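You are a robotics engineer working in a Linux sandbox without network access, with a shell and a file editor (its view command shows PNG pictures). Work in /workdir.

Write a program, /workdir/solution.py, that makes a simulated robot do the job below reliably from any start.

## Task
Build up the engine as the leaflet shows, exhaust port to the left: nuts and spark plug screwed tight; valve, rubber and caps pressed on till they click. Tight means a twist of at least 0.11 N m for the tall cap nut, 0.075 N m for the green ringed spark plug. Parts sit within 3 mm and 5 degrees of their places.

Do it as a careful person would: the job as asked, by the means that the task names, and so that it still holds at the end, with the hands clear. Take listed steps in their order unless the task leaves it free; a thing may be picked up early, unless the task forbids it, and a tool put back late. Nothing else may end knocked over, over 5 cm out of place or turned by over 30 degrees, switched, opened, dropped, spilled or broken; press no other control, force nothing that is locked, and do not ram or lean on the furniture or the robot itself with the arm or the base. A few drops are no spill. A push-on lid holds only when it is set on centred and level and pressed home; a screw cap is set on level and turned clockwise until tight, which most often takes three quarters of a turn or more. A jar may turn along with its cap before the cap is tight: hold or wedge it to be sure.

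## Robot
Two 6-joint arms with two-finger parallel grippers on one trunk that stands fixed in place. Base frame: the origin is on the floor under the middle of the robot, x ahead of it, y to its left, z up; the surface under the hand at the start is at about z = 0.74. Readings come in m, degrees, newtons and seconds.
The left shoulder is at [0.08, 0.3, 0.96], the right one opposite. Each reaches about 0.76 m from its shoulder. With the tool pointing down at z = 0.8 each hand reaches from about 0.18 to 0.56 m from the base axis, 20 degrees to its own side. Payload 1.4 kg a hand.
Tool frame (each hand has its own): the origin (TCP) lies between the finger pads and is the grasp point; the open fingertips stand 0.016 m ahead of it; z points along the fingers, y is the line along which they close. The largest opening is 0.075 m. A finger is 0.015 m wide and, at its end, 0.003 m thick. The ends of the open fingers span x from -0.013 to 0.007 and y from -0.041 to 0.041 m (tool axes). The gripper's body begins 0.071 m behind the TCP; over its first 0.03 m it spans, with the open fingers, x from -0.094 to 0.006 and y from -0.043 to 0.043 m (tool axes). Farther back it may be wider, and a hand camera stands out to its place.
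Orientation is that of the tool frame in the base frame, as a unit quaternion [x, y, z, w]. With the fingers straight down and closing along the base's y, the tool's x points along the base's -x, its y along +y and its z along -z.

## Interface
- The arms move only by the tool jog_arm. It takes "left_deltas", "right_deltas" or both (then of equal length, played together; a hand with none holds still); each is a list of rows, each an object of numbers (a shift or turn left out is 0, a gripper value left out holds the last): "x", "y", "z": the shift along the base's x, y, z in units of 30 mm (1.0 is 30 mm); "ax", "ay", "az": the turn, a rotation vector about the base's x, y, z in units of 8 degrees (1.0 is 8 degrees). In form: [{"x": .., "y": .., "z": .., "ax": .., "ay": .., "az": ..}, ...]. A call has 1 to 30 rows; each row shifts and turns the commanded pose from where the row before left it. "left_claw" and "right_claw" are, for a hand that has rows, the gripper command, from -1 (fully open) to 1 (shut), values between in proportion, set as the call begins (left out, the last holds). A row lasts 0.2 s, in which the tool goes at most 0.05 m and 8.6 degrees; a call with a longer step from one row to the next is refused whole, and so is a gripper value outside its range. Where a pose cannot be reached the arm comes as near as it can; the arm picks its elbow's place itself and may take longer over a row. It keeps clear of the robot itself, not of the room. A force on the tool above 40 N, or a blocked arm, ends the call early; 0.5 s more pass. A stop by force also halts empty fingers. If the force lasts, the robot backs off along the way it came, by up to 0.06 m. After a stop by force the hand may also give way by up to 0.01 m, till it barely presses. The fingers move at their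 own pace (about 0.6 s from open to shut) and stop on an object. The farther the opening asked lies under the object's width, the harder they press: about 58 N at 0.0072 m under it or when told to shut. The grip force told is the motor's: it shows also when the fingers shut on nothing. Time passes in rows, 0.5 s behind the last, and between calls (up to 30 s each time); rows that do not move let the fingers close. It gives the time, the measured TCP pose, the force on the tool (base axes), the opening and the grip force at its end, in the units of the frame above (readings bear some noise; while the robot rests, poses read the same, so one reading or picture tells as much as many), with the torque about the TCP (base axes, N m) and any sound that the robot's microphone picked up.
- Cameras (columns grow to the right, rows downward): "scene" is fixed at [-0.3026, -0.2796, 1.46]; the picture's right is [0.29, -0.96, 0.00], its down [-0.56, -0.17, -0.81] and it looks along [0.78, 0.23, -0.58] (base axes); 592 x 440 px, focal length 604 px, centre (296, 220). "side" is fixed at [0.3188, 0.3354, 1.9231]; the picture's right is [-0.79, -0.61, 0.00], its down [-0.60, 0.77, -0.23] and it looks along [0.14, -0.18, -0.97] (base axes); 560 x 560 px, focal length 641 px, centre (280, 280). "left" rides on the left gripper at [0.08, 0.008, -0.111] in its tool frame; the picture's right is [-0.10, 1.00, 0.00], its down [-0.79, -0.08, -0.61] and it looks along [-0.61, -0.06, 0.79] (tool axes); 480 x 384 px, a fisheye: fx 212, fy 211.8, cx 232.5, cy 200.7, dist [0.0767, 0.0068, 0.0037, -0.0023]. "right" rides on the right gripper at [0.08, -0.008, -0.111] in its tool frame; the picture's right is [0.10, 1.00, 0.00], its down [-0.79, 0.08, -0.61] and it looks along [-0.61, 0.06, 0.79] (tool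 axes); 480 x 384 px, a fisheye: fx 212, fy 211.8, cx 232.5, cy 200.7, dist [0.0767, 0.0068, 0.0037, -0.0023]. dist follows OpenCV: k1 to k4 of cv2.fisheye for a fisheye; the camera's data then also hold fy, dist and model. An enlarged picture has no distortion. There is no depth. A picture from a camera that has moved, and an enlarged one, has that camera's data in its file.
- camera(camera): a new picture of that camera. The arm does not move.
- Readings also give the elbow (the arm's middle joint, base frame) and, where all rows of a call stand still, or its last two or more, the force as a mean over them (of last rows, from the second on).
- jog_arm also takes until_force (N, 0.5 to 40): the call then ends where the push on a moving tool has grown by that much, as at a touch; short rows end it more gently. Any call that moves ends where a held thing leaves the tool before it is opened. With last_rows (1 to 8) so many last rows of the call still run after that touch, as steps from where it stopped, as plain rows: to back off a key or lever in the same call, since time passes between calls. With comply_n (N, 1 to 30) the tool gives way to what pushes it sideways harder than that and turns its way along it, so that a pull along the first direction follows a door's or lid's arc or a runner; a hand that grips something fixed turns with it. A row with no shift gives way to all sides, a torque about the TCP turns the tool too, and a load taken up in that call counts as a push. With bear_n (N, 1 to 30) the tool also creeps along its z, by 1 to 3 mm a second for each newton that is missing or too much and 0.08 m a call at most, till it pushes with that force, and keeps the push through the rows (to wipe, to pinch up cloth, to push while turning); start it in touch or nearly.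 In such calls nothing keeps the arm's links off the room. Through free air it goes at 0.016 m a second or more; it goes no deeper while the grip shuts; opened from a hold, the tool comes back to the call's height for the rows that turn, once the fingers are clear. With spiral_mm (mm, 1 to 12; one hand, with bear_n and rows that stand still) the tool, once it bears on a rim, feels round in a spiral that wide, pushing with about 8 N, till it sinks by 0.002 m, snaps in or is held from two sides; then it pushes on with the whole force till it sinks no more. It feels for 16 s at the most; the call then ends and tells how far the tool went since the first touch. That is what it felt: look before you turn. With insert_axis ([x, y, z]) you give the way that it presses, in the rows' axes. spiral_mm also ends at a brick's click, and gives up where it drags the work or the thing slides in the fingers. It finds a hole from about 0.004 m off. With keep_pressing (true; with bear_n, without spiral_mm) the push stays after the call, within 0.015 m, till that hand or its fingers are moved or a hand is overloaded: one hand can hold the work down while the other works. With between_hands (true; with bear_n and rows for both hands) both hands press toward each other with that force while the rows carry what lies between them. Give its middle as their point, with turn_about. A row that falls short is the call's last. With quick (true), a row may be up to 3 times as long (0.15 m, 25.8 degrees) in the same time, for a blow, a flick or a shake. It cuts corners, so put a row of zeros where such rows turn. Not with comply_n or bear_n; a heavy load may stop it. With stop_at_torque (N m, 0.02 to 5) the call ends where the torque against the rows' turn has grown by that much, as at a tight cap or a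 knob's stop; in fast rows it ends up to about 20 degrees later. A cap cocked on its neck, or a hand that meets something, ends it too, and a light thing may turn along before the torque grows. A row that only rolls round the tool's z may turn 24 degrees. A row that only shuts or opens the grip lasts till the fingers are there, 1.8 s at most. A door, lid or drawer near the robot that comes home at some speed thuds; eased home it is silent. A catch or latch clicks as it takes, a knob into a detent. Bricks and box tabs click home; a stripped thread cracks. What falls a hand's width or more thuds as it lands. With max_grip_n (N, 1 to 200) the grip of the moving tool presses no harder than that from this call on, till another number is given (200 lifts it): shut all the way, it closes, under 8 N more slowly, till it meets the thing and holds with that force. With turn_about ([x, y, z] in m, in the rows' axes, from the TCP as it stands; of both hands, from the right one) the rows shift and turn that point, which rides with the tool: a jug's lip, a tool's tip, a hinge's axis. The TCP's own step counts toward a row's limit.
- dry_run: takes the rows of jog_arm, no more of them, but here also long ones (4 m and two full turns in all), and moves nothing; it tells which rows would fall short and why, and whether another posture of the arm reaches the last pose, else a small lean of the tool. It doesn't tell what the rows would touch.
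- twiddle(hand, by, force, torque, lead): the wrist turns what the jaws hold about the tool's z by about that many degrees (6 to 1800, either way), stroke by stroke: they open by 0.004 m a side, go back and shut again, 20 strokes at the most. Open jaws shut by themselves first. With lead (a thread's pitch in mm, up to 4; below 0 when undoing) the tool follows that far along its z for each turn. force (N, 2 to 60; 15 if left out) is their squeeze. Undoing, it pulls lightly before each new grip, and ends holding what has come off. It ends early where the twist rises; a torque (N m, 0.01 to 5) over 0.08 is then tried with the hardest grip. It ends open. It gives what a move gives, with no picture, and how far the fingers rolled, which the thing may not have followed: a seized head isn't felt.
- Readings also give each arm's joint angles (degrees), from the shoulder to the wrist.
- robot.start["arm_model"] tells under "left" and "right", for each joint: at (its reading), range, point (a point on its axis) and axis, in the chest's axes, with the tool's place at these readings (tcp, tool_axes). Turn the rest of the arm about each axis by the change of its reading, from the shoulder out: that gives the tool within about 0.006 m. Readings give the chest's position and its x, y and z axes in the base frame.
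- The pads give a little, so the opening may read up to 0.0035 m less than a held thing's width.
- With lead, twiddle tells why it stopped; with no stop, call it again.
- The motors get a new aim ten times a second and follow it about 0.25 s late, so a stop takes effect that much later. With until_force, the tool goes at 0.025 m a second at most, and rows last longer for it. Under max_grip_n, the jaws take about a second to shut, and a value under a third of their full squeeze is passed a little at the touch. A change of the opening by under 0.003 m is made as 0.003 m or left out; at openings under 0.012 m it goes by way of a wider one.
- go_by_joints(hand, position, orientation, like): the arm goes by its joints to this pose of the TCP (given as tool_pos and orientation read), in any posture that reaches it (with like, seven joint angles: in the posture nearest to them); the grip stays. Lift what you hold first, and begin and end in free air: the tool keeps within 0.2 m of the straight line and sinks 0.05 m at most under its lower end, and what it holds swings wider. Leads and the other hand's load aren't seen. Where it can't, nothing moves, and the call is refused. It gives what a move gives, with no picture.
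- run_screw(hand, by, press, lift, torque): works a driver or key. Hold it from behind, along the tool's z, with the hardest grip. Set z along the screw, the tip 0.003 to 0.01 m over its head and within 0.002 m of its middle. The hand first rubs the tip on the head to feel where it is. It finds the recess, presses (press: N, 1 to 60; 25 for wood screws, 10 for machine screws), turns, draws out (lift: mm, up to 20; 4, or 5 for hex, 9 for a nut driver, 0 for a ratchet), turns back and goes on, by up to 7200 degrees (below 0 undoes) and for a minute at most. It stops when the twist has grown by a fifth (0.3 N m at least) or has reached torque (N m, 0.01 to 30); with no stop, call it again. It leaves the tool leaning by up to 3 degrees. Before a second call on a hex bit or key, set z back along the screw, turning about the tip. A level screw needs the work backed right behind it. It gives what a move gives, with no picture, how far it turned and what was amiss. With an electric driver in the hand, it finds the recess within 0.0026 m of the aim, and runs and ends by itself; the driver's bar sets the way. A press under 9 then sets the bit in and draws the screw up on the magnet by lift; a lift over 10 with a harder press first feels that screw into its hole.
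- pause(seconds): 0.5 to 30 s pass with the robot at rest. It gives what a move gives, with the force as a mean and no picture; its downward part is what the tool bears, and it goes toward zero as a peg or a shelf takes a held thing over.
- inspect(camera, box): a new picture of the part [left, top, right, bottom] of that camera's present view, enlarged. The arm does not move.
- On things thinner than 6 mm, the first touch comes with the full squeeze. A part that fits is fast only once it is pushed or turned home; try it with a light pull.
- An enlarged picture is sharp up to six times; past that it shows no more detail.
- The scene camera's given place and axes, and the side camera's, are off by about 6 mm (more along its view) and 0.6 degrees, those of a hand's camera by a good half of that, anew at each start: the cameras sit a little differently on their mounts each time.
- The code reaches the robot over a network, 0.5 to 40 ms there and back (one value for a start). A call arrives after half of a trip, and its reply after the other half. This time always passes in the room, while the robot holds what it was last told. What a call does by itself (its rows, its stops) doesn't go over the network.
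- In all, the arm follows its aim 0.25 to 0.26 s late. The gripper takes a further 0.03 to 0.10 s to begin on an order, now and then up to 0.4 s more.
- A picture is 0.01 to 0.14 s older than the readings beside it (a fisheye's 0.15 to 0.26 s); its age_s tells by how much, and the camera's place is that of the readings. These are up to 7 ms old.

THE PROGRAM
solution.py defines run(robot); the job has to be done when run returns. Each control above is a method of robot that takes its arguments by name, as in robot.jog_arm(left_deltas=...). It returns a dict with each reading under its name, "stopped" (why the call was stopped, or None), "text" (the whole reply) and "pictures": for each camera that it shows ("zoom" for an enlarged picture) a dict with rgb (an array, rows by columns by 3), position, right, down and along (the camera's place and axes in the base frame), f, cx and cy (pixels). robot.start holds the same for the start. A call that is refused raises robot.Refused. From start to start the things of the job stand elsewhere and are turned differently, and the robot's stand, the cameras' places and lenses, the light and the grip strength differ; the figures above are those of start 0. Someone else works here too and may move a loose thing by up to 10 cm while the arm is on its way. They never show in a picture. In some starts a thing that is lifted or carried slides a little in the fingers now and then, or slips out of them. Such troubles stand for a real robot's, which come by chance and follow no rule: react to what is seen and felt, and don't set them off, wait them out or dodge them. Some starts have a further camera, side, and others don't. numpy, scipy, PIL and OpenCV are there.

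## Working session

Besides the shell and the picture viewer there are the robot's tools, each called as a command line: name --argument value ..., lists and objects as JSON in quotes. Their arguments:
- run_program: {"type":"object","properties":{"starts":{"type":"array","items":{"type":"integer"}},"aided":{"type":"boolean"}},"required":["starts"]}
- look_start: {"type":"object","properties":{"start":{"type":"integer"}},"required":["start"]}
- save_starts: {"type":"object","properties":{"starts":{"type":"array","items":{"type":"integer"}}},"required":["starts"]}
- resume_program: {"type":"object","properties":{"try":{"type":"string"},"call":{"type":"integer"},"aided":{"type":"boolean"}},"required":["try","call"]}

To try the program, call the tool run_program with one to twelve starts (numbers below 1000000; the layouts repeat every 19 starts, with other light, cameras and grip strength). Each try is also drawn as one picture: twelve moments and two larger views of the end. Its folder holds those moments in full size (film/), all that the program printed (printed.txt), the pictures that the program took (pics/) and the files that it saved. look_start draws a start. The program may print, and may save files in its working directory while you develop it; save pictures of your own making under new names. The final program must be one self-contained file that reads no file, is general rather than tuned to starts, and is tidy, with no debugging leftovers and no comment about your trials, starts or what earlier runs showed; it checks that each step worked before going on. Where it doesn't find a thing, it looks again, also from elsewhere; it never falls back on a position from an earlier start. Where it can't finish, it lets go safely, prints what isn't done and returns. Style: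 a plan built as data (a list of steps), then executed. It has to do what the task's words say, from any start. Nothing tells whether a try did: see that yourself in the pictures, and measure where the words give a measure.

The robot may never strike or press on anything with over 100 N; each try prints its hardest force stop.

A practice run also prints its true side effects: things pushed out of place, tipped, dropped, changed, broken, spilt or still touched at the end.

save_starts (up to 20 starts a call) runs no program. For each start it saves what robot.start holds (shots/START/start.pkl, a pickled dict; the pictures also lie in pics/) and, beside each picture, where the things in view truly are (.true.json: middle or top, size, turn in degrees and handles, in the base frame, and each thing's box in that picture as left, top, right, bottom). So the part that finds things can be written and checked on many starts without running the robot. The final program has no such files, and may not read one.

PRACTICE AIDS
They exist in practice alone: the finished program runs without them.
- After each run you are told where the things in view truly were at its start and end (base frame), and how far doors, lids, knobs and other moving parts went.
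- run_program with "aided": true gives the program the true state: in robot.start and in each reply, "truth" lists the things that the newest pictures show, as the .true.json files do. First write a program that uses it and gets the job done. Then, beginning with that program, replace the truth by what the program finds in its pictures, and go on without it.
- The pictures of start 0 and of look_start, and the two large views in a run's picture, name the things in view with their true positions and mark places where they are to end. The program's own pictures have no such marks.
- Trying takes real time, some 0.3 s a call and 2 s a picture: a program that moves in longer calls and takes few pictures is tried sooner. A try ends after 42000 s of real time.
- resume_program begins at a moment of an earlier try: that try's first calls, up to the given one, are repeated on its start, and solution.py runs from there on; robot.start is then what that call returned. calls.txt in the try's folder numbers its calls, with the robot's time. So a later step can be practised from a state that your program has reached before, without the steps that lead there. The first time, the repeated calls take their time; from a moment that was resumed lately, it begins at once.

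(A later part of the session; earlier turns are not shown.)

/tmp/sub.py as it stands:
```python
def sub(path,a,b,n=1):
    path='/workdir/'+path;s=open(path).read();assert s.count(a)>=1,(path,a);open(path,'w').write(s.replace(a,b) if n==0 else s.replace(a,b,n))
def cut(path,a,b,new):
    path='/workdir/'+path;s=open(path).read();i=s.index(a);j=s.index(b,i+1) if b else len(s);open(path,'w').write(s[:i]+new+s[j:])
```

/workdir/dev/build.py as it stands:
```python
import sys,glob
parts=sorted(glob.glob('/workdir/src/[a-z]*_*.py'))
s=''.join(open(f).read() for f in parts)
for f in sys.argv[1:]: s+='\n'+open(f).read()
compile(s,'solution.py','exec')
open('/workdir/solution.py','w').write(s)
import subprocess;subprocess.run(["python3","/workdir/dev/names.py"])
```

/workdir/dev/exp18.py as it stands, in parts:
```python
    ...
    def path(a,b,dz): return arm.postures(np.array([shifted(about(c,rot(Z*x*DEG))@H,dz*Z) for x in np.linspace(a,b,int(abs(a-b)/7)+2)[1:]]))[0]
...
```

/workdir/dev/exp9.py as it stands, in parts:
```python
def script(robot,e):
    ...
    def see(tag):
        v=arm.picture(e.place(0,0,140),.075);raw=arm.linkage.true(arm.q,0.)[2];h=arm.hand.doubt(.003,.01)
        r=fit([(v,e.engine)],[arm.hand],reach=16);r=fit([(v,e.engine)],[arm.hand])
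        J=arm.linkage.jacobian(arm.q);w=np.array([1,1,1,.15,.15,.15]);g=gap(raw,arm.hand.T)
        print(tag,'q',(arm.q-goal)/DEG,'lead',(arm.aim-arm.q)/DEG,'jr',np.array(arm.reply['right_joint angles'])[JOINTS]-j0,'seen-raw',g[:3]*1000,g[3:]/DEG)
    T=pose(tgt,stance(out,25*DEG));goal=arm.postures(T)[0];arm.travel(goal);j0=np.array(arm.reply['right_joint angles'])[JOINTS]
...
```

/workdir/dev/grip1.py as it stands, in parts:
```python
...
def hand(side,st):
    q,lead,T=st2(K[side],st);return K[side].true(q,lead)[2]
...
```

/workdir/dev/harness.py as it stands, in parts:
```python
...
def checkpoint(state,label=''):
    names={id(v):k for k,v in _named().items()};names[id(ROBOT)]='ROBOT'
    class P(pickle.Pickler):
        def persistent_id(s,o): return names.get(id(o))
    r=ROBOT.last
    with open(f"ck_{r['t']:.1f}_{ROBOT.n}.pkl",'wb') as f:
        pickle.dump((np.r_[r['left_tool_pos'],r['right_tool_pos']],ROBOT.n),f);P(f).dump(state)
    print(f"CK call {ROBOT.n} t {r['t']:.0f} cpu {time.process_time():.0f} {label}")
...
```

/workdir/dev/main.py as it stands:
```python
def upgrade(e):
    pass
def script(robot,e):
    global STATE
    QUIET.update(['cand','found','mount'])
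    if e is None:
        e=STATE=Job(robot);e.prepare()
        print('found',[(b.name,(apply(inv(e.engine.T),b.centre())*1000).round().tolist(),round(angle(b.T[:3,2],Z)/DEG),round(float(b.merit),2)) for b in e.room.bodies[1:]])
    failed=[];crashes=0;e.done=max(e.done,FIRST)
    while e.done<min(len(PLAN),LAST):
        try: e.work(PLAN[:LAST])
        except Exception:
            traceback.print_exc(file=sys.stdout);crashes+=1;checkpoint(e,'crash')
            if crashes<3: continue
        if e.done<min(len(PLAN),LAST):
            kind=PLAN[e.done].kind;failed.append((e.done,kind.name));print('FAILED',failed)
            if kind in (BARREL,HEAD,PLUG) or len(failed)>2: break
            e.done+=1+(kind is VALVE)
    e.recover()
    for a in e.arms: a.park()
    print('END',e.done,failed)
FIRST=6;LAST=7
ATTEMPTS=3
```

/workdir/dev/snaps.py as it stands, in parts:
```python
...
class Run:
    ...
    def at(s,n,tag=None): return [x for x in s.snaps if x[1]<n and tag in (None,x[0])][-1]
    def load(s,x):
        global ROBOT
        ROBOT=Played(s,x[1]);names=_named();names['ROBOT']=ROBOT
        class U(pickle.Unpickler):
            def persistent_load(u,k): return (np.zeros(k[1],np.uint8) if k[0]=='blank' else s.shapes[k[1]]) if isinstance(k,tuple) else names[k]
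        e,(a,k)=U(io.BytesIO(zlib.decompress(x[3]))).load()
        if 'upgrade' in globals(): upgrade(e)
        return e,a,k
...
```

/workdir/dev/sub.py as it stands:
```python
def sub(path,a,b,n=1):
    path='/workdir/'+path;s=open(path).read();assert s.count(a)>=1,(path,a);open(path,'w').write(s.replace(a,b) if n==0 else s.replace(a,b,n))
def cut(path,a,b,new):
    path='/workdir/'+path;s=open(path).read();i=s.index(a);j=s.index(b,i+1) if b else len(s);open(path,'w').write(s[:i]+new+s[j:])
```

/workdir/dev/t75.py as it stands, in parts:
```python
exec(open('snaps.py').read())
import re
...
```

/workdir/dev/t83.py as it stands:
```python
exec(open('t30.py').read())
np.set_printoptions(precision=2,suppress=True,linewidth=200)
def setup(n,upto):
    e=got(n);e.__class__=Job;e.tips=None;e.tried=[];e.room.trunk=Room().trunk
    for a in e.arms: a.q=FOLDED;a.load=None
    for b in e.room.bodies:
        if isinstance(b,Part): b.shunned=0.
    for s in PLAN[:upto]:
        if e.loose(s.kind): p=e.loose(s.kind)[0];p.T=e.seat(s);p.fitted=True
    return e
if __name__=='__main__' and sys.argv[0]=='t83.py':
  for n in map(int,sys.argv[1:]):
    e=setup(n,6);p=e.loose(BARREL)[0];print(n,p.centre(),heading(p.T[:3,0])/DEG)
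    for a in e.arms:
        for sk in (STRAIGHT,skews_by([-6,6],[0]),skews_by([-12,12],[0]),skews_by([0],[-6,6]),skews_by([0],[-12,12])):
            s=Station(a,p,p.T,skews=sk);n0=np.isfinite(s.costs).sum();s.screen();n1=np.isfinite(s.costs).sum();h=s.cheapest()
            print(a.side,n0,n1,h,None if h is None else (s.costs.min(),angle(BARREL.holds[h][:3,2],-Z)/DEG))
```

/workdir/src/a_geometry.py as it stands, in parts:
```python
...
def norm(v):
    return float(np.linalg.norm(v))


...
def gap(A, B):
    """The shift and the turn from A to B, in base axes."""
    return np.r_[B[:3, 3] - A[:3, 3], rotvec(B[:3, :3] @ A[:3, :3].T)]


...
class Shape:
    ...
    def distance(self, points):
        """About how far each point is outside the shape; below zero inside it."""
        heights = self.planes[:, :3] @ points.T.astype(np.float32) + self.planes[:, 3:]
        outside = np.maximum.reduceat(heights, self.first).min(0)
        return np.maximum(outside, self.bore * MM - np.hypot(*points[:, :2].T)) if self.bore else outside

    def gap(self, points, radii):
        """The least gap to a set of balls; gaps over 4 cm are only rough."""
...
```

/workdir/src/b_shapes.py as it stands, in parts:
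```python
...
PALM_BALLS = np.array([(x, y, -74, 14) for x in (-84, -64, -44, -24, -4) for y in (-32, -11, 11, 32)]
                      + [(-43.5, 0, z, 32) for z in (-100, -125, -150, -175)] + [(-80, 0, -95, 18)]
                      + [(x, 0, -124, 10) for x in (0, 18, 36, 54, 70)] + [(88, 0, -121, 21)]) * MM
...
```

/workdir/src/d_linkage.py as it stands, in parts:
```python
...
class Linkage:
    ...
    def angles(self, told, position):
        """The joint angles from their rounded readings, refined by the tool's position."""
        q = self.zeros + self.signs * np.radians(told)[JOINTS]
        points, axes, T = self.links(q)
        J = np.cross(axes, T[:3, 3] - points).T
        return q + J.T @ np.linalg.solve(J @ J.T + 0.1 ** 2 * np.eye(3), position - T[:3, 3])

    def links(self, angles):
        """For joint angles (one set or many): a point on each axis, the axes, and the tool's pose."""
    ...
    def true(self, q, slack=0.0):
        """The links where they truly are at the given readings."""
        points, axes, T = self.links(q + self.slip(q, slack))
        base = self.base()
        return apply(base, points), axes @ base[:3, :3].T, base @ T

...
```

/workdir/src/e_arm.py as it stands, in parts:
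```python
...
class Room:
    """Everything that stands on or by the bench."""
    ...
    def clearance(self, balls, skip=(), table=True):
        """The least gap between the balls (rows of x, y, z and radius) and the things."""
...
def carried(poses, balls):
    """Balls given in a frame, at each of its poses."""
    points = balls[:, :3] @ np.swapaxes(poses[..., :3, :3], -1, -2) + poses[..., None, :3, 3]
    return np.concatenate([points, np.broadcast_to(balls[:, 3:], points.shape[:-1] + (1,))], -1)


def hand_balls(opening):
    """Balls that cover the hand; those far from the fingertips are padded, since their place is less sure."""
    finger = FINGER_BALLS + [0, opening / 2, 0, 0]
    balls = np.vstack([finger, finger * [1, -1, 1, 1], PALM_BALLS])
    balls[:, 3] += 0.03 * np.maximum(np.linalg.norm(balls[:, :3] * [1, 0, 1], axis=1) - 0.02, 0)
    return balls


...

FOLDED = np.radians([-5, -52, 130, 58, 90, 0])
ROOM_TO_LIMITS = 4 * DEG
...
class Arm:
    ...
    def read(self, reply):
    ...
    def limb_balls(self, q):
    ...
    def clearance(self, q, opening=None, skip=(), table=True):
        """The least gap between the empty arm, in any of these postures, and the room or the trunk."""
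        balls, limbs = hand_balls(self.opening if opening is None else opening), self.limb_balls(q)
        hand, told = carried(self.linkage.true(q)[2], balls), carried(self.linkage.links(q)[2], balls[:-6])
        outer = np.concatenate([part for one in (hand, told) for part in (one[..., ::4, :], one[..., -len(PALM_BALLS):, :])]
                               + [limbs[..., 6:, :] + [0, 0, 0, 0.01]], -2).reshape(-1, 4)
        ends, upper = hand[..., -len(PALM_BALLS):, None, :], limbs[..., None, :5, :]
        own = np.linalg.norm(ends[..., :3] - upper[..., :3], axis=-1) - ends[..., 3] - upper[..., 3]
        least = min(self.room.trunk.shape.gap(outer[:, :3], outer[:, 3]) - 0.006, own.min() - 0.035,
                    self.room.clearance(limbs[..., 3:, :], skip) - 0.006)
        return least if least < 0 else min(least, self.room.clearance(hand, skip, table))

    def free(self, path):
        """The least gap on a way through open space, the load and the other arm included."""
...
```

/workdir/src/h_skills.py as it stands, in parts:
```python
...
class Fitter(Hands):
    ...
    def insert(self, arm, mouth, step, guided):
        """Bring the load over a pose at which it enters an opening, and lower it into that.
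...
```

run_program --starts '[39,42,43,49,52,53,55,56]'

```text
start 39: the program ran to its end; ended at 30 s after 31 calls; force stops 0; side effects: none; picture: runs/070_start39/film.png
truly, at the start (base frame, m): base gasket middle [0.28, 0.121, 0.755], turned -85.0 degrees; copper head gasket middle [0.269, 0.241, 0.755], turned -85.0 degrees; finned barrel middle [0.415, 0.088, 0.777], turned -66.0 degrees; cylinder head middle [0.431, 0.293, 0.756], turned -84.0 degrees; hollow dowel middle [0.527, -0.141, 0.748], turned -106.0 degrees; hollow dowel middle [0.515, -0.236, 0.748], turned 165.0 degrees; thick washer middle [0.2, -0.032, 0.756], turned -92.0 degrees; thick washer middle [0.199, -0.082, 0.756], turned -92.0 degrees; thick washer middle [0.197, -0.132, 0.756], turned -92.0 degrees; thick washer middle [0.196, -0.182, 0.756], turned -92.0 degrees; tall cap nut middle [0.31, 0.04, 0.747], turned -117.0 degrees; tall cap nut middle [0.268, -0.111, 0.754], turned 87.0 degrees; tall cap nut middle [0.33, -0.179, 0.753], turned 160.0 degrees; tall cap nut middle [0.238, -0.184, 0.761], turned -92.0 degrees; green ringed spark plug middle [0.359, -0.291, 0.751], turned -48.0 degrees; plug cap middle [0.526, -0.278, 0.75], turned -17.0 degrees
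truly, at the end (base frame, m): base gasket middle [0.28, 0.121, 0.755], turned -85.0 degrees; copper head gasket middle [0.269, 0.241, 0.755], turned -85.0 degrees; finned barrel middle [0.415, 0.088, 0.777], turned -66.0 degrees; cylinder head middle [0.431, 0.293, 0.756], turned -84.0 degrees; hollow dowel middle [0.527, -0.141, 0.748], turned -106.0 degrees; hollow dowel middle [0.515, -0.236, 0.748], turned 165.0 degrees; thick washer middle [0.2, -0.032, 0.756], turned -92.0 degrees; thick washer middle [0.199, -0.082, 0.756], turned -92.0 degrees; thick washer middle [0.197, -0.132, 0.756], turned -92.0 degrees; thick washer middle [0.196, -0.182, 0.756], turned -92.0 degrees; tall cap nut middle [0.31, 0.04, 0.747], turned -117.0 degrees; tall cap nut middle [0.268, -0.111, 0.754], turned 87.0 degrees; tall cap nut middle [0.33, -0.179, 0.753], turned 160.0 degrees; tall cap nut middle [0.238, -0.184, 0.761], turned -92.0 degrees; green ringed spark plug middle [0.359, -0.291, 0.751], turned -48.0 degrees; plug cap middle [0.526, -0.278, 0.75], turned -17.0 degrees
<run_path>.Trouble: the left arm finds no free way
CK call 31 t 30 cpu 3 crash

start 42: the program ran to its end; ended at 32 s after 31 calls; force stops 0; side effects: none; picture: runs/070_start42/film.png
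truly, at the start (base frame, m): base gasket middle [0.569, 0.177, 0.755], turned -125.0 degrees; copper head gasket middle [0.637, 0.275, 0.755], turned -125.0 degrees; finned barrel middle [0.659, -0.001, 0.777], turned -9.0 degrees; cylinder head middle [0.751, 0.141, 0.756], turned -94.0 degrees; hollow dowel middle [0.561, 0.042, 0.748], turned -7.0 degrees; hollow dowel middle [0.341, 0.056, 0.748], turned 175.0 degrees; thick washer middle [0.448, 0.083, 0.756], turned -135.0 degrees; thick washer middle [0.412, 0.047, 0.756], turned -135.0 degrees; thick washer middle [0.377, 0.012, 0.756], turned -135.0 degrees; thick washer middle [0.342, -0.023, 0.756], turned -135.0 degrees; tall cap nut middle [0.433, 0.14, 0.747], turned 21.0 degrees; tall cap nut middle [0.442, 0.018, 0.761], turned -135.0 degrees; tall cap nut middle [0.421, -0.037, 0.754], turned -42.0 degrees; tall cap nut middle [0.373, -0.082, 0.754], turned -158.0 degrees; green ringed spark plug middle [0.326, -0.17, 0.75], turned 35.0 degrees; plug cap middle [0.509, -0.366, 0.75], turned -61.0 degrees
truly, at the end (base frame, m): base gasket middle [0.569, 0.177, 0.755], turned -125.0 degrees; copper head gasket middle [0.637, 0.275, 0.755], turned -125.0 degrees; finned barrel middle [0.659, -0.001, 0.777], turned -9.0 degrees; cylinder head middle [0.751, 0.141, 0.756], turned -94.0 degrees; hollow dowel middle [0.561, 0.042, 0.748], turned -7.0 degrees; hollow dowel middle [0.341, 0.056, 0.748], turned 175.0 degrees; thick washer middle [0.448, 0.083, 0.756], turned -135.0 degrees; thick washer middle [0.412, 0.047, 0.756], turned -135.0 degrees; thick washer middle [0.377, 0.012, 0.756], turned -135.0 degrees; thick washer middle [0.342, -0.023, 0.756], turned -135.0 degrees; tall cap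 nut middle [0.433, 0.14, 0.747], turned 21.0 degrees; tall cap nut middle [0.442, 0.018, 0.761], turned -135.0 degrees; tall cap nut middle [0.421, -0.037, 0.754], turned -42.0 degrees; tall cap nut middle [0.373, -0.082, 0.754], turned -158.0 degrees; green ringed spark plug middle [0.326, -0.17, 0.75], turned 35.0 degrees; plug cap middle [0.509, -0.366, 0.75], turned -61.0 degrees
<run_path>.Trouble: the left arm finds no free way
CK call 31 t 32 cpu 3 crash

start 43: the program ran to its end; ended at 49 s after 45 calls; force stops 0; side effects: none; picture: runs/070_start43/film.png
truly, at the start (base frame, m): base gasket middle [0.587, 0.174, 0.755], turned -144.0 degrees; copper head gasket middle [0.684, 0.245, 0.755], turned -144.0 degrees; finned barrel middle [0.633, -0.012, 0.777], turned -121.0 degrees; cylinder head middle [0.759, 0.124, 0.756], turned 81.0 degrees; hollow dowel middle [0.257, -0.061, 0.748], turned -103.0 degrees; hollow dowel middle [0.55, -0.25, 0.748], turned 63.0 degrees; thick washer middle [0.448, 0.083, 0.756], turned -135.0 degrees; thick washer middle [0.412, 0.047, 0.756], turned -135.0 degrees; thick washer middle [0.377, 0.012, 0.756], turned -135.0 degrees; thick washer middle [0.342, -0.023, 0.756], turned -135.0 degrees; tall cap nut middle [0.513, 0.073, 0.754], turned 154.0 degrees; tall cap nut middle [0.483, -0.014, 0.747], turned -33.0 degrees; tall cap nut middle [0.329, 0.041, 0.747], turned -77.0 degrees; tall cap nut middle [0.384, -0.076, 0.754], turned -83.0 degrees; green ringed spark plug middle [0.502, -0.309, 0.75], turned -168.0 degrees; plug cap middle [0.213, -0.22, 0.75], turned -144.0 degrees
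truly, at the end (base frame, m): base gasket middle [0.587, 0.174, 0.755], turned -144.0 degrees; copper head gasket middle [0.684, 0.245, 0.755], turned -144.0 degrees; finned barrel middle [0.633, -0.012, 0.777], turned -121.0 degrees; cylinder head middle [0.759, 0.124, 0.756], turned 81.0 degrees; hollow dowel middle [0.257, -0.061, 0.748], turned -103.0 degrees; hollow dowel middle [0.55, -0.25, 0.748], turned 63.0 degrees; thick washer middle [0.448, 0.083, 0.756], turned -135.0 degrees; thick washer middle [0.412, 0.047, 0.756], turned -135.0 degrees; thick washer middle [0.377, 0.012, 0.756], turned -135.0 degrees; thick washer middle [0.342, -0.023, 0.756], turned -135.0 degrees; tall cap nut middle [0.513, 0.073, 0.754], turned 154.0 degrees; tall cap nut middle [0.483, -0.014, 0.747], turned -33.0 degrees; tall cap nut middle [0.329, 0.041, 0.747], turned -77.0 degrees; tall cap nut middle [0.384, -0.076, 0.754], turned -83.0 degrees; green ringed spark plug middle [0.502, -0.309, 0.75], turned -168.0 degrees; plug cap middle [0.213, -0.22, 0.75], turned -144.0 degrees
<run_path>.Trouble: the right arm finds no free way
CK call 45 t 49 cpu 4 crash

start 49: the program ran to its end; ended at 35 s after 32 calls; force stops 0; side effects: none; picture: runs/070_start49/film.png
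truly, at the start (base frame, m): base gasket middle [0.545, 0.182, 0.755], turned -135.0 degrees; copper head gasket middle [0.631, 0.266, 0.755], turned -135.0 degrees; finned barrel middle [0.638, 0.054, 0.777], turned 82.0 degrees; cylinder head middle [0.807, 0.23, 0.756], turned -84.0 degrees; hollow dowel middle [0.443, 0.21, 0.748], turned -46.0 degrees; hollow dowel middle [0.26, -0.03, 0.756], turned -85.0 degrees; thick washer middle [0.412, 0.118, 0.756], turned -135.0 degrees; thick washer middle [0.377, 0.083, 0.756], turned -135.0 degrees; thick washer middle [0.342, 0.047, 0.756], turned -135.0 degrees; thick washer middle [0.306, 0.012, 0.756], turned -135.0 degrees; tall cap nut middle [0.461, 0.061, 0.754], turned 119.0 degrees; tall cap nut middle [0.354, 0.139, 0.747], turned -13.0 degrees; tall cap nut middle [0.374, -0.022, 0.754], turned -112.0 degrees; tall cap nut middle [0.23, -0.099, 0.747], turned 80.0 degrees; green ringed spark plug middle [0.29, -0.294, 0.791], turned -121.0 degrees; plug cap middle [0.276, -0.196, 0.75], turned -126.0 degrees
truly, at the end (base frame, m): base gasket middle [0.545, 0.182, 0.755], turned -135.0 degrees; copper head gasket middle [0.631, 0.266, 0.755], turned -135.0 degrees; finned barrel middle [0.638, 0.054, 0.777], turned 82.0 degrees; cylinder head middle [0.807, 0.23, 0.756], turned -84.0 degrees; hollow dowel middle [0.443, 0.21, 0.748], turned -46.0 degrees; hollow dowel middle [0.26, -0.03, 0.756], turned -85.0 degrees; thick washer middle [0.412, 0.118, 0.756], turned -135.0 degrees; thick washer middle [0.377, 0.083, 0.756], turned -135.0 degrees; thick washer middle [0.342, 0.047, 0.756], turned -135.0 degrees; thick washer middle [0.306, 0.012, 0.756], turned -135.0 degrees; tall cap nut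 middle [0.461, 0.061, 0.754], turned 119.0 degrees; tall cap nut middle [0.354, 0.139, 0.747], turned -13.0 degrees; tall cap nut middle [0.374, -0.022, 0.754], turned -112.0 degrees; tall cap nut middle [0.23, -0.099, 0.747], turned 80.0 degrees; green ringed spark plug middle [0.29, -0.294, 0.791], turned -121.0 degrees; plug cap middle [0.276, -0.196, 0.75], turned -126.0 degrees
<run_path>.Trouble: the right arm finds no free way
CK call 32 t 35 cpu 4 crash

start 52: the program ran to its end; ended at 32 s after 31 calls; force stops 0; side effects: none; picture: runs/070_start52/film.png
truly, at the start (base frame, m): base gasket middle [0.521, 0.106, 0.755], turned -141.0 degrees; copper head gasket middle [0.615, 0.182, 0.755], turned -141.0 degrees; finned barrel middle [0.652, 0.009, 0.777], turned -103.0 degrees; cylinder head middle [0.77, 0.098, 0.756], turned 45.0 degrees; hollow dowel middle [0.677, 0.29, 0.748], turned -165.0 degrees; hollow dowel middle [0.547, -0.214, 0.748], turned 101.0 degrees; thick washer middle [0.382, 0.042, 0.756], turned -138.0 degrees; thick washer middle [0.345, 0.008, 0.756], turned -138.0 degrees; thick washer middle [0.308, -0.025, 0.756], turned -138.0 degrees; thick washer middle [0.27, -0.059, 0.756], turned -138.0 degrees; tall cap nut middle [0.583, -0.11, 0.753], turned -104.0 degrees; tall cap nut middle [0.416, -0.053, 0.746], turned -73.0 degrees; tall cap nut middle [0.39, -0.111, 0.75], turned 50.0 degrees; tall cap nut middle [0.314, -0.115, 0.754], turned 26.0 degrees; green ringed spark plug middle [0.395, -0.451, 0.749], turned -180.0 degrees; plug cap middle [0.465, -0.337, 0.75], turned -145.0 degrees
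truly, at the end (base frame, m): base gasket middle [0.521, 0.106, 0.755], turned -141.0 degrees; copper head gasket middle [0.615, 0.182, 0.755], turned -141.0 degrees; finned barrel middle [0.652, 0.009, 0.777], turned -103.0 degrees; cylinder head middle [0.77, 0.098, 0.756], turned 45.0 degrees; hollow dowel middle [0.677, 0.29, 0.748], turned -165.0 degrees; hollow dowel middle [0.547, -0.214, 0.748], turned 101.0 degrees; thick washer middle [0.382, 0.042, 0.756], turned -138.0 degrees; thick washer middle [0.345, 0.008, 0.756], turned -138.0 degrees; thick washer middle [0.308, -0.025, 0.756], turned -138.0 degrees; thick washer middle [0.27, -0.059, 0.756], turned -138.0 degrees; tall cap nut middle [0.583, -0.11, 0.753], turned -104.0 degrees; tall cap nut middle [0.416, -0.053, 0.746], turned -73.0 degrees; tall cap nut middle [0.39, -0.111, 0.75], turned 50.0 degrees; tall cap nut middle [0.314, -0.115, 0.754], turned 26.0 degrees; green ringed spark plug middle [0.395, -0.451, 0.749], turned -180.0 degrees; plug cap middle [0.465, -0.337, 0.75], turned -145.0 degrees
<run_path>.Trouble: the left arm finds no free way
CK call 31 t 32 cpu 4 crash

start 53: the program ran to its end; ended at 31 s after 31 calls; force stops 0; side effects: none; picture: runs/070_start53/film.png
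truly, at the start (base frame, m): base gasket middle [0.488, 0.161, 0.755], turned -136.0 degrees; copper head gasket middle [0.574, 0.244, 0.755], turned -136.0 degrees; finned barrel middle [0.596, 0.02, 0.777], turned 38.0 degrees; cylinder head middle [0.733, 0.165, 0.756], turned -20.0 degrees; hollow dowel middle [0.533, 0.07, 0.748], turned 50.0 degrees; hollow dowel middle [0.395, 0.058, 0.756], turned -108.0 degrees; thick washer middle [0.377, 0.083, 0.756], turned -135.0 degrees; thick washer middle [0.342, 0.047, 0.756], turned -135.0 degrees; thick washer middle [0.306, 0.012, 0.756], turned -135.0 degrees; thick washer middle [0.271, -0.023, 0.756], turned -135.0 degrees; tall cap nut middle [0.479, 0.054, 0.747], turned 40.0 degrees; tall cap nut middle [0.398, -0.002, 0.754], turned 63.0 degrees; tall cap nut middle [0.336, -0.018, 0.761], turned -135.0 degrees; tall cap nut middle [0.186, -0.09, 0.747], turned -40.0 degrees; green ringed spark plug middle [0.319, -0.358, 0.75], turned 125.0 degrees; plug cap middle [0.466, -0.219, 0.75], turned -110.0 degrees
truly, at the end (base frame, m): base gasket middle [0.488, 0.161, 0.755], turned -136.0 degrees; copper head gasket middle [0.574, 0.244, 0.755], turned -136.0 degrees; finned barrel middle [0.596, 0.02, 0.777], turned 38.0 degrees; cylinder head middle [0.733, 0.165, 0.756], turned -20.0 degrees; hollow dowel middle [0.533, 0.07, 0.748], turned 50.0 degrees; hollow dowel middle [0.395, 0.058, 0.756], turned -108.0 degrees; thick washer middle [0.377, 0.083, 0.756], turned -135.0 degrees; thick washer middle [0.342, 0.047, 0.756], turned -135.0 degrees; thick washer middle [0.306, 0.012, 0.756], turned -135.0 degrees; thick washer middle [0.271, -0.023, 0.756], turned -135.0 degrees; tall cap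 nut middle [0.479, 0.054, 0.747], turned 40.0 degrees; tall cap nut middle [0.398, -0.002, 0.754], turned 63.0 degrees; tall cap nut middle [0.336, -0.018, 0.761], turned -135.0 degrees; tall cap nut middle [0.186, -0.09, 0.747], turned -40.0 degrees; green ringed spark plug middle [0.319, -0.358, 0.75], turned 125.0 degrees; plug cap middle [0.466, -0.219, 0.75], turned -110.0 degrees
<run_path>.Trouble: the left arm finds no free way
CK call 31 t 31 cpu 4 crash

start 55: the program ran to its end; ended at 35 s after 32 calls; force stops 0; side effects: none; picture: runs/070_start55/film.png
truly, at the start (base frame, m): base gasket middle [0.564, 0.176, 0.755], turned -132.0 degrees; copper head gasket middle [0.644, 0.265, 0.755], turned -132.0 degrees; finned barrel middle [0.657, 0.091, 0.777], turned -158.0 degrees; cylinder head middle [0.774, 0.239, 0.756], turned -49.0 degrees; hollow dowel middle [0.401, -0.021, 0.748], turned -176.0 degrees; hollow dowel middle [0.527, 0.095, 0.748], turned -114.0 degrees; thick washer middle [0.412, 0.118, 0.756], turned -135.0 degrees; thick washer middle [0.377, 0.083, 0.756], turned -135.0 degrees; thick washer middle [0.342, 0.047, 0.756], turned -135.0 degrees; thick washer middle [0.306, 0.012, 0.756], turned -135.0 degrees; tall cap nut middle [0.477, 0.206, 0.747], turned -99.0 degrees; tall cap nut middle [0.348, 0.102, 0.751], turned 20.0 degrees; tall cap nut middle [0.312, 0.087, 0.747], turned 65.0 degrees; tall cap nut middle [0.372, -0.077, 0.752], turned 137.0 degrees; green ringed spark plug middle [0.467, -0.225, 0.749], turned -10.0 degrees; plug cap middle [0.204, -0.087, 0.75], turned -151.0 degrees
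truly, at the end (base frame, m): base gasket middle [0.564, 0.176, 0.755], turned -132.0 degrees; copper head gasket middle [0.644, 0.265, 0.755], turned -132.0 degrees; finned barrel middle [0.657, 0.091, 0.777], turned -158.0 degrees; cylinder head middle [0.774, 0.239, 0.756], turned -49.0 degrees; hollow dowel middle [0.401, -0.021, 0.748], turned -176.0 degrees; hollow dowel middle [0.527, 0.095, 0.748], turned -114.0 degrees; thick washer middle [0.412, 0.118, 0.756], turned -135.0 degrees; thick washer middle [0.377, 0.083, 0.756], turned -135.0 degrees; thick washer middle [0.342, 0.047, 0.756], turned -135.0 degrees; thick washer middle [0.306, 0.012, 0.756], turned -135.0 degrees; tall cap nut middle [0.477, 0.206, 0.747], turned -99.0 degrees; tall cap nut middle [0.348, 0.102, 0.751], turned 20.0 degrees; tall cap nut middle [0.312, 0.087, 0.747], turned 65.0 degrees; tall cap nut middle [0.372, -0.077, 0.752], turned 137.0 degrees; green ringed spark plug middle [0.467, -0.225, 0.749], turned -10.0 degrees; plug cap middle [0.204, -0.087, 0.75], turned -151.0 degrees
<run_path>.Trouble: the right arm finds no free way
CK call 32 t 35 cpu 3 crash

start 56: the program ran to its end; ended at 30 s after 30 calls; force stops 0; side effects: none; picture: runs/070_start56/film.png
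truly, at the start (base frame, m): base gasket middle [0.352, 0.232, 0.755], turned -79.0 degrees; copper head gasket middle [0.33, 0.349, 0.755], turned -79.0 degrees; finned barrel middle [0.641, -0.035, 0.777], turned -178.0 degrees; cylinder head middle [0.481, 0.403, 0.756], turned 16.0 degrees; hollow dowel middle [0.352, 0.037, 0.756], turned -62.0 degrees; thick washer middle [0.308, 0.075, 0.756], turned -90.0 degrees; thick washer middle [0.308, 0.025, 0.756], turned -90.0 degrees; thick washer middle [0.308, -0.025, 0.756], turned -90.0 degrees; thick washer middle [0.308, -0.075, 0.756], turned -90.0 degrees; tall cap nut middle [0.383, 0.042, 0.754], turned -104.0 degrees; tall cap nut middle [0.249, 0.004, 0.747], turned 149.0 degrees; tall cap nut middle [0.346, -0.243, 0.747], turned 138.0 degrees; tall cap nut middle [0.42, -0.093, 0.753], turned -128.0 degrees; green ringed spark plug middle [0.477, -0.233, 0.749], turned 71.0 degrees; plug cap middle [0.559, -0.224, 0.75], turned -36.0 degrees; reed valve middle [0.711, -0.244, 0.762], turned 76.0 degrees
truly, at the end (base frame, m): base gasket middle [0.352, 0.232, 0.755], turned -79.0 degrees; copper head gasket middle [0.33, 0.349, 0.755], turned -79.0 degrees; finned barrel middle [0.641, -0.035, 0.777], turned -178.0 degrees; cylinder head middle [0.481, 0.403, 0.756], turned 16.0 degrees; hollow dowel middle [0.352, 0.037, 0.756], turned -62.0 degrees; hollow dowel middle [0.622, -0.144, 0.748], turned 157.0 degrees; thick washer middle [0.308, 0.075, 0.756], turned -90.0 degrees; thick washer middle [0.308, 0.025, 0.756], turned -90.0 degrees; thick washer middle [0.308, -0.025, 0.756], turned -90.0 degrees; thick washer middle [0.308, -0.075, 0.756], turned -90.0 degrees; tall cap nut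 middle [0.383, 0.042, 0.754], turned -104.0 degrees; tall cap nut middle [0.249, 0.004, 0.747], turned 149.0 degrees; tall cap nut middle [0.346, -0.243, 0.747], turned 138.0 degrees; tall cap nut middle [0.42, -0.093, 0.753], turned -128.0 degrees; green ringed spark plug middle [0.477, -0.233, 0.749], turned 71.0 degrees; plug cap middle [0.559, -0.224, 0.75], turned -36.0 degrees
<run_path>.Trouble: the left arm finds no free way
CK call 30 t 30 cpu 3 crash
```

```bash
cd /workdir/dev; tail -12 ../runs/070_start39/log.txt | cut -c1-150; cat > t85.py <<'EOF'
exec(open('t83.py').read())
e=setup(1,0)
for a in e.arms:
    a.opening=.075
    for q in [FOLDED,np.r_[.5,FOLDED[1:]],np.r_[-.5,FOLDED[1:]]]:
        B=carried(a.linkage.true(q)[2],hand_balls(.075));L=a.limb_balls(q)
        d=np.linalg.norm(B[-len(PALM_BALLS):,None,:3]-L[:5,:3],axis=2)-B[-len(PALM_BALLS):,None,3]-L[:5,3]
        print(a.side,a.clearance(q[None]),a.free(q[None]),d.min(),np.unravel_index(d.argmin(),d.shape),e.room.trunk.shape.gap(B[:,:3],B[:,3]))
EOF
python3 t85.py
```

```text
    arm.other.park()
    ~~~~~~~~~~~~~~^^
  File "solution.py", line 1338, in park
    self.travel(FOLDED, rest=0)
    ~~~~~~~~~~~^^^^^^^^^^^^^^^^
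  File "solution.py", line 1317, in travel
    self.follow(self.divided(self.route(goal), speed, 8 * DEG)[1:], rest, free=True)
                             ~~~~~~~~~~^^^^^^
  File "solution.py", line 1259, in route
    raise Trouble(f"the {self.side} arm finds no free way")
<run_path>.Trouble: the left arm finds no free way
CK call 31 t 30 cpu 3 crash
left -0.03134743280006947 -0.03134743280006947 0.003652567199930533 (np.int64(30), np.int64(1)) 0.015283734008545526
left -0.031347432800069276 -0.031347432800069276 0.003652567199930727 (np.int64(30), np.int64(1)) 0.015309125587219842
left -0.03134743280006921 -0.03134743280006921 0.0036525671999307965 (np.int64(30), np.int64(1)) 0.015227586433167108
right -0.03466549837379473 -0.03466549837379473 0.00033450162620527607 (np.int64(30), np.int64(1)) 0.013875395461792596
right -0.034665498373794824 -0.034665498373794824 0.0003345016262051789 (np.int64(30), np.int64(1)) 0.01380279700445617
right -0.03466549837379491 -0.03466549837379491 0.00033450162620509566 (np.int64(30), np.int64(1)) 0.013857037231201776
```

```bash
cd /workdir; cat > /tmp/e5.py <<'EOF'
import sys;sys.path.insert(0,'/workdir/dev')
from sub import *
cut('src/e_arm.py','        ends, upper = hand[','        least = min(self.room.trunk','')
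sub('src/e_arm.py',' own.min() - 0.035,','')
EOF
python3 /tmp/e5.py; cd dev; cat > t85.py <<'EOF'
exec(open('snaps.py').read())
np.set_printoptions(precision=3,suppress=True,linewidth=200)
tr=Room().trunk.shape
def near(a,q,op,told=False):
    B=carried((a.linkage.links if told else a.linkage.true)(q)[2],hand_balls(op));d=tr.distance(B[:,:3])-B[:,3];k=d.argmin();return k-len(B),d[k].round(3),B[k]
R=Run('069_start33')
for n in (252,265,281):
    e=R.load(R.at(n))[0];a=e.arms[1];r=R.replies[n][1];q=a.linkage.angles(r['right_joint angles'],np.array(r['right_tool_pos']))
    print(n,near(a,q,r['right_opening'],True),r['right_tool_pos'],r['text'][:330].replace('\n',' '))
for q in (FOLDED,np.radians([-5,-52,124,58,90,0]),np.radians([-5,-55,126,55,90,0]),np.radians([-5,-52,126,50,90,0])): print(near(a,q,.075),a.linkage.links(q)[2][:3,3])
EOF
python3 t85.py
```

```text
252 (np.int64(-310), np.float64(0.015), array([ 0.175, -0.306,  0.836,  0.   ])) [0.1956, -0.3272, 0.8502] t: 279.1 left_tool_pos: [0.2312, 0.2849, 1.0266] left_orientation: [0.038, 0.927, -0.018, 0.372] left_ft_force: [-0.7, -1.7, 1.3] left_ft_torque: [0.08, -0.12, 0.02] left_opening: 0.06 left_grasp_force: 0.1 left_joint angles: [4.8, -52.5, 0.0, 130.4, 58.4, 89.7, 0.2] left_elbow: [-0.1289, 0.3159, 1.1211] right_tool_pos: [0.1956,
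265 (np.int64(-310), np.float64(0.017), array([ 0.177, -0.312,  0.842,  0.   ])) [0.2004, -0.3314, 0.8564] t: 297.5 left_tool_pos: [0.233, 0.2852, 1.0282] left_orientation: [0.039, 0.926, -0.014, 0.376] left_ft_force: [0.8, 1.8, 3.2] left_ft_torque: [-0.01, 0.14, -0.15] left_opening: 0.06 left_grasp_force: 0.2 left_joint angles: [5.4, -52.4, 0.0, 130.3, 57.9, 90.5, 0.3] left_elbow: [-0.1279, 0.3181, 1.1209] right_tool_pos: [0.2004, -
281 (np.int64(-310), np.float64(0.007), array([ 0.167, -0.309,  0.832,  0.   ])) [0.1873, -0.33, 0.8475] t: 313.3 left_tool_pos: [0.2331, 0.2852, 1.028] left_orientation: [0.042, 0.926, -0.016, 0.374] left_ft_force: [0.8, -2.4, 2.7] left_ft_torque: [0.01, 0.13, 0.13] left_opening: 0.06 left_grasp_force: 0.1 left_joint angles: [4.7, -52.3, 0.0, 130.3, 58.0, 89.7, -0.4] left_elbow: [-0.1279, 0.3151, 1.1209] right_tool_pos: [0.1873, -
(np.int64(-1), np.float64(0.014), array([ 0.082, -0.312,  1.054,  0.025])) [ 0.234 -0.315  1.029]
(np.int64(-1), np.float64(0.037), array([ 0.087, -0.312,  1.077,  0.025])) [ 0.242 -0.316  1.067]
(np.int64(-1), np.float64(0.031), array([ 0.089, -0.312,  1.071,  0.025])) [ 0.244 -0.316  1.071]
(np.int64(-1), np.float64(0.031), array([ 0.11 , -0.314,  1.071,  0.025])) [ 0.265 -0.318  1.077]
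```

```bash
cd /workdir; sed -i 's/FOLDED = np.radians(\[-5, -52, 130, 58, 90, 0\])/FOLDED = np.radians([-5, -55, 126, 56, 90, 0])/' src/e_arm.py; grep -n "^FOLDED" src/e_arm.py; cd dev; python3 build.py harness.py main.py 2>&1 | tail -1; rm -rf ../runs/070_*/pics
```

```text
98:FOLDED = np.radians([-5, -55, 126, 56, 90, 0])
unused pack
```

run_program --starts '[42,56]'

```text
start 42: the program ran to its end; ended at 539 s after 385 calls; force stops 0; side effects: none; picture: runs/071_start42/film.png
truly, at the start (base frame, m): base gasket middle [0.569, 0.177, 0.755], turned -125.0 degrees; copper head gasket middle [0.637, 0.275, 0.755], turned -125.0 degrees; finned barrel middle [0.659, -0.001, 0.777], turned -9.0 degrees; cylinder head middle [0.751, 0.141, 0.756], turned -94.0 degrees; hollow dowel middle [0.561, 0.042, 0.748], turned -7.0 degrees; hollow dowel middle [0.341, 0.056, 0.748], turned 175.0 degrees; thick washer middle [0.448, 0.083, 0.756], turned -135.0 degrees; thick washer middle [0.412, 0.047, 0.756], turned -135.0 degrees; thick washer middle [0.377, 0.012, 0.756], turned -135.0 degrees; thick washer middle [0.342, -0.023, 0.756], turned -135.0 degrees; tall cap nut middle [0.433, 0.14, 0.747], turned 21.0 degrees; tall cap nut middle [0.442, 0.018, 0.761], turned -135.0 degrees; tall cap nut middle [0.421, -0.037, 0.754], turned -42.0 degrees; tall cap nut middle [0.373, -0.082, 0.754], turned -158.0 degrees; green ringed spark plug middle [0.326, -0.17, 0.75], turned 35.0 degrees; plug cap middle [0.509, -0.366, 0.75], turned -61.0 degrees
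truly, at the end (base frame, m): base gasket middle [0.569, 0.177, 0.755], turned -125.0 degrees; copper head gasket middle [0.637, 0.275, 0.755], turned -125.0 degrees; finned barrel middle [0.538, -0.084, 0.859], turned -135.0 degrees; cylinder head middle [0.751, 0.141, 0.756], turned -94.0 degrees; hollow dowel middle [0.561, 0.042, 0.748], turned -7.0 degrees; hollow dowel middle [0.341, 0.056, 0.748], turned 175.0 degrees; thick washer middle [0.448, 0.083, 0.756], turned -135.0 degrees; thick washer middle [0.412, 0.047, 0.756], turned -135.0 degrees; thick washer middle [0.377, 0.012, 0.756], turned -135.0 degrees; thick washer middle [0.342, -0.023, 0.756], turned -135.0 degrees; tall cap nut middle [0.433, 0.14, 0.747], turned 21.0 degrees; tall cap nut middle [0.442, 0.018, 0.761], turned -135.0 degrees; tall cap nut middle [0.421, -0.037, 0.754], turned -42.0 degrees; tall cap nut middle [0.373, -0.082, 0.754], turned -158.0 degrees; green ringed spark plug middle [0.326, -0.17, 0.75], turned 35.0 degrees; plug cap middle [0.509, -0.366, 0.75], turned -61.0 degrees
CK call 382 t 532 cpu 139 done 7 barrel
END 7 []

start 56: the program ran to its end; ended at 312 s after 254 calls; force stops 0; side effects: none; picture: runs/071_start56/film.png
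truly, at the start (base frame, m): base gasket middle [0.352, 0.232, 0.755], turned -79.0 degrees; copper head gasket middle [0.33, 0.349, 0.755], turned -79.0 degrees; finned barrel middle [0.641, -0.035, 0.777], turned -178.0 degrees; cylinder head middle [0.481, 0.403, 0.756], turned 16.0 degrees; hollow dowel middle [0.352, 0.037, 0.756], turned -62.0 degrees; thick washer middle [0.308, 0.075, 0.756], turned -90.0 degrees; thick washer middle [0.308, 0.025, 0.756], turned -90.0 degrees; thick washer middle [0.308, -0.025, 0.756], turned -90.0 degrees; thick washer middle [0.308, -0.075, 0.756], turned -90.0 degrees; tall cap nut middle [0.383, 0.042, 0.754], turned -104.0 degrees; tall cap nut middle [0.249, 0.004, 0.747], turned 149.0 degrees; tall cap nut middle [0.346, -0.243, 0.747], turned 138.0 degrees; tall cap nut middle [0.42, -0.093, 0.753], turned -128.0 degrees; green ringed spark plug middle [0.477, -0.233, 0.749], turned 71.0 degrees; plug cap middle [0.559, -0.224, 0.75], turned -36.0 degrees; reed valve middle [0.711, -0.244, 0.762], turned 76.0 degrees
truly, at the end (base frame, m): base gasket middle [0.352, 0.232, 0.755], turned -79.0 degrees; copper head gasket middle [0.33, 0.349, 0.755], turned -79.0 degrees; finned barrel middle [0.49, 0.02, 0.859], turned -90.0 degrees; cylinder head middle [0.481, 0.403, 0.756], turned 16.0 degrees; hollow dowel middle [0.352, 0.037, 0.756], turned -62.0 degrees; thick washer middle [0.308, 0.075, 0.756], turned -90.0 degrees; thick washer middle [0.308, 0.025, 0.756], turned -90.0 degrees; thick washer middle [0.308, -0.025, 0.756], turned -90.0 degrees; thick washer middle [0.308, -0.075, 0.756], turned -90.0 degrees; tall cap nut middle [0.383, 0.042, 0.754], turned -104.0 degrees; tall cap nut middle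 [0.249, 0.004, 0.747], turned 149.0 degrees; tall cap nut middle [0.346, -0.243, 0.747], turned 138.0 degrees; tall cap nut middle [0.42, -0.093, 0.753], turned -128.0 degrees; green ringed spark plug middle [0.477, -0.233, 0.749], turned 71.0 degrees; plug cap middle [0.559, -0.224, 0.75], turned -36.0 degrees; reed valve middle [0.711, -0.244, 0.762], turned 76.0 degrees
CK call 251 t 304 cpu 76 done 7 barrel
END 7 []
```

```bash
cd /workdir/runs; for s in 42 56; do echo == $s; grep -h "plan\|grip\|load \|hunt\|put down\|barrel:\|room\|bed\|standing" 071_start$s/log.txt | grep -v "room.* \([0-9.]*\) \1$" | cut -c1-190; done
```

```text
== 42
100 plan barrel 28.21 [('left', 'hold 289 lean 48', 'skew 0', 57, [-0.17, -0.0, 0.0], 1.0), ('right', 'hold 58 lean 48', 'skew 0', 43, [0.51, 0.24, 0.0], 1.0), ('right', 'hold 199 lean 30', 
117 grip 42.90 of 43.32 56.50 [ 0.1   0.52 -0.22 -0.68  0.49  0.95]
barrel: the left arm was stopped: stopped in row 10 (left hand): the arm was blocked; the commanded pose is now the measured one
120 load barrel 0.85 350 [-5.08 -1.57  6.55  2.31 -6.04  0.52] opening 41.70
123 load barrel 0.84 350 [-0.06  0.03  0.36  0.08  0.03 -0.  ] opening 41.70
126 put down False [ 1.88 -0.39  0.51 -0.45 -0.32  0.14]
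144 plan barrel 22.21 [('left', 'hold 181 lean 39', 'skew 0', 57, [-0.17, -0.0, -0.0], 1.0), ('right', 'hold 58 lean 48', 'skew 0', 43, [0.51, 0.24, 0.0], 1.0), ('right', 'hold 199 lean 30',
162 grip 41.40 of 42.76 57.10 [ 0.35 -0.52 -0.77  0.28 -0.5  -0.75]
164 load barrel 0.85 350 [-0.13 -0.14  0.34 -0.78  0.24 -1.25] opening 41.40
167 load barrel 0.81 350 [-0.05  0.01  0.1  -0.06 -0.04 -0.06] opening 41.40
170 put down True [ 1.   -3.89 -0.78 -0.36 -0.42 -0.11]
192 plan barrel 22.66 [('left', 'hold 181 lean 39', 'skew 0', 57, [-0.17, -0.0, -0.0], 1.0), ('right', 'hold 58 lean 48', 'skew 0', 43, [0.51, 0.24, 0.0], 1.0), ('right', 'hold 199 lean 30',
210 grip 40.80 of 42.76 56.70 [-1.05  0.67  0.77 -0.01  0.49  0.19]
212 load barrel 0.85 350 [ 0.55 -0.06 -0.05 -0.42  0.27 -0.52] opening 40.80
215 load barrel 0.86 350 [ 0.02  0.01 -0.05  0.01 -0.02 -0.02] opening 40.80
218 put down True [ 5.21 -4.49  2.86 -0.91 -1.37 -0.02]
240 plan barrel 22.78 [('left', 'hold 181 lean 39', 'skew 0', 57, [-0.17, -0.0, -0.0], 1.0), ('right', 'hold 58 lean 48', 'skew 0', 43, [0.51, 0.24, 0.0], 1.0), ('right', 'hold 199 lean 30',
258 grip 0.00 of 42.76 43.80 [ 2.6  -0.06 10.08  0.01 -0.14 -0.25]
barrel: the fingers have missed the barrel
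266 plan barrel 18.18 [('right', 'hold 59 lean 51', 'skew 0', 43, [0.51, 0.24, -0.0], 1.0), ('right', 'hold 199 lean 30', 'skew 0', 57, [-0.0, -0.0, 0.08], 1.0)]
285 grip 29.70 of 29.13 57.00 [ 0.49  0.21 -1.45 -0.63  0.07  0.28]
288 load barrel 0.79 350 [-0.47  0.27  0.42 -0.76  0.29 -0.74] opening 29.70
292 load barrel 0.81 350 [-0.36 -0.09  0.22 -0.13 -0.36 -0.05] opening 29.70
295 put down True [-6.21 -1.06  5.59 -0.24  1.33  0.12]
317 plan barrel 0.67 [('right', 'hold 199 lean 30', 'skew 0', 57, [-0.0, 0.0, 0.08], 1.0)]
330 grip 40.80 of 42.56 56.40 [ 0.03 -0.45 -0.57 -0.5  -0.54  1.44]
332 load barrel 0.80 350 [ 1.51  0.07 -0.37  1.05 -0.25  0.72] opening 40.80
335 load barrel 0.70 350 [-0.03 -0.14 -0.23  0.28 -0.23  0.12] opening 40.80
336 load barrel 0.75 350 [ 0.08 -0.22 -0.58  0.33 -0.24  0.25] opening 40.80
336 hunt 239 0.76 [-0.06  0.25  0.58 -1.24  0.75 -0.7 ]
341 load barrel 0.75 350 [-0.05 -0.1  -0.03  0.03 -0.01 -0.05] opening 40.80
377 bed [ 0.35  0.34 -1.48  0.08 -0.11  0.02]
382 standing -0.47 False
== 56
125 room nut 1.11 1.37
143 plan barrel 5.88 [('right', 'hold 306 lean 36', 'skew 0', 57, [0.5, -0.02, 0.0], 1.0), ('right', 'hold 263 lean 33', 'skew 0', 57, [0.0, 0.0, 0.08], 1.0)]
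157 grip 41.00 of 42.66 51.40 [ 0.49  0.03 -0.72 -0.66 -0.21 -1.22]
159 load barrel 0.95 350 [-0.2  -0.53 -0.48  0.51 -0.03  0.11] opening 41.00
162 load barrel 0.94 350 [-0.03 -0.02  0.02  0.01 -0.03 -0.  ] opening 41.00
165 put down True [ 2.83 -2.02  1.85 -0.56 -0.62  0.16]
187 plan barrel 1.01 [('right', 'hold 263 lean 33', 'skew 0', 57, [0.0, 0.0, 0.08], 1.0)]
200 grip 41.00 of 42.60 50.80 [ 0.1  -0.39  0.1   0.32 -0.86 -1.7 ]
202 load barrel 0.94 350 [ 0.19  0.17  0.26  0.23 -0.09  0.68] opening 41.00
205 load barrel 0.95 350 [ 0.02 -0.    0.03 -0.02  0.01  0.01] opening 41.00
210 load barrel 0.95 350 [ 0.03  0.01 -0.02 -0.    0.01  0.02] opening 41.00
246 bed [ 0.46 -0.1  -1.35  0.18  0.1  -0.27]
251 standing -0.91 False
```

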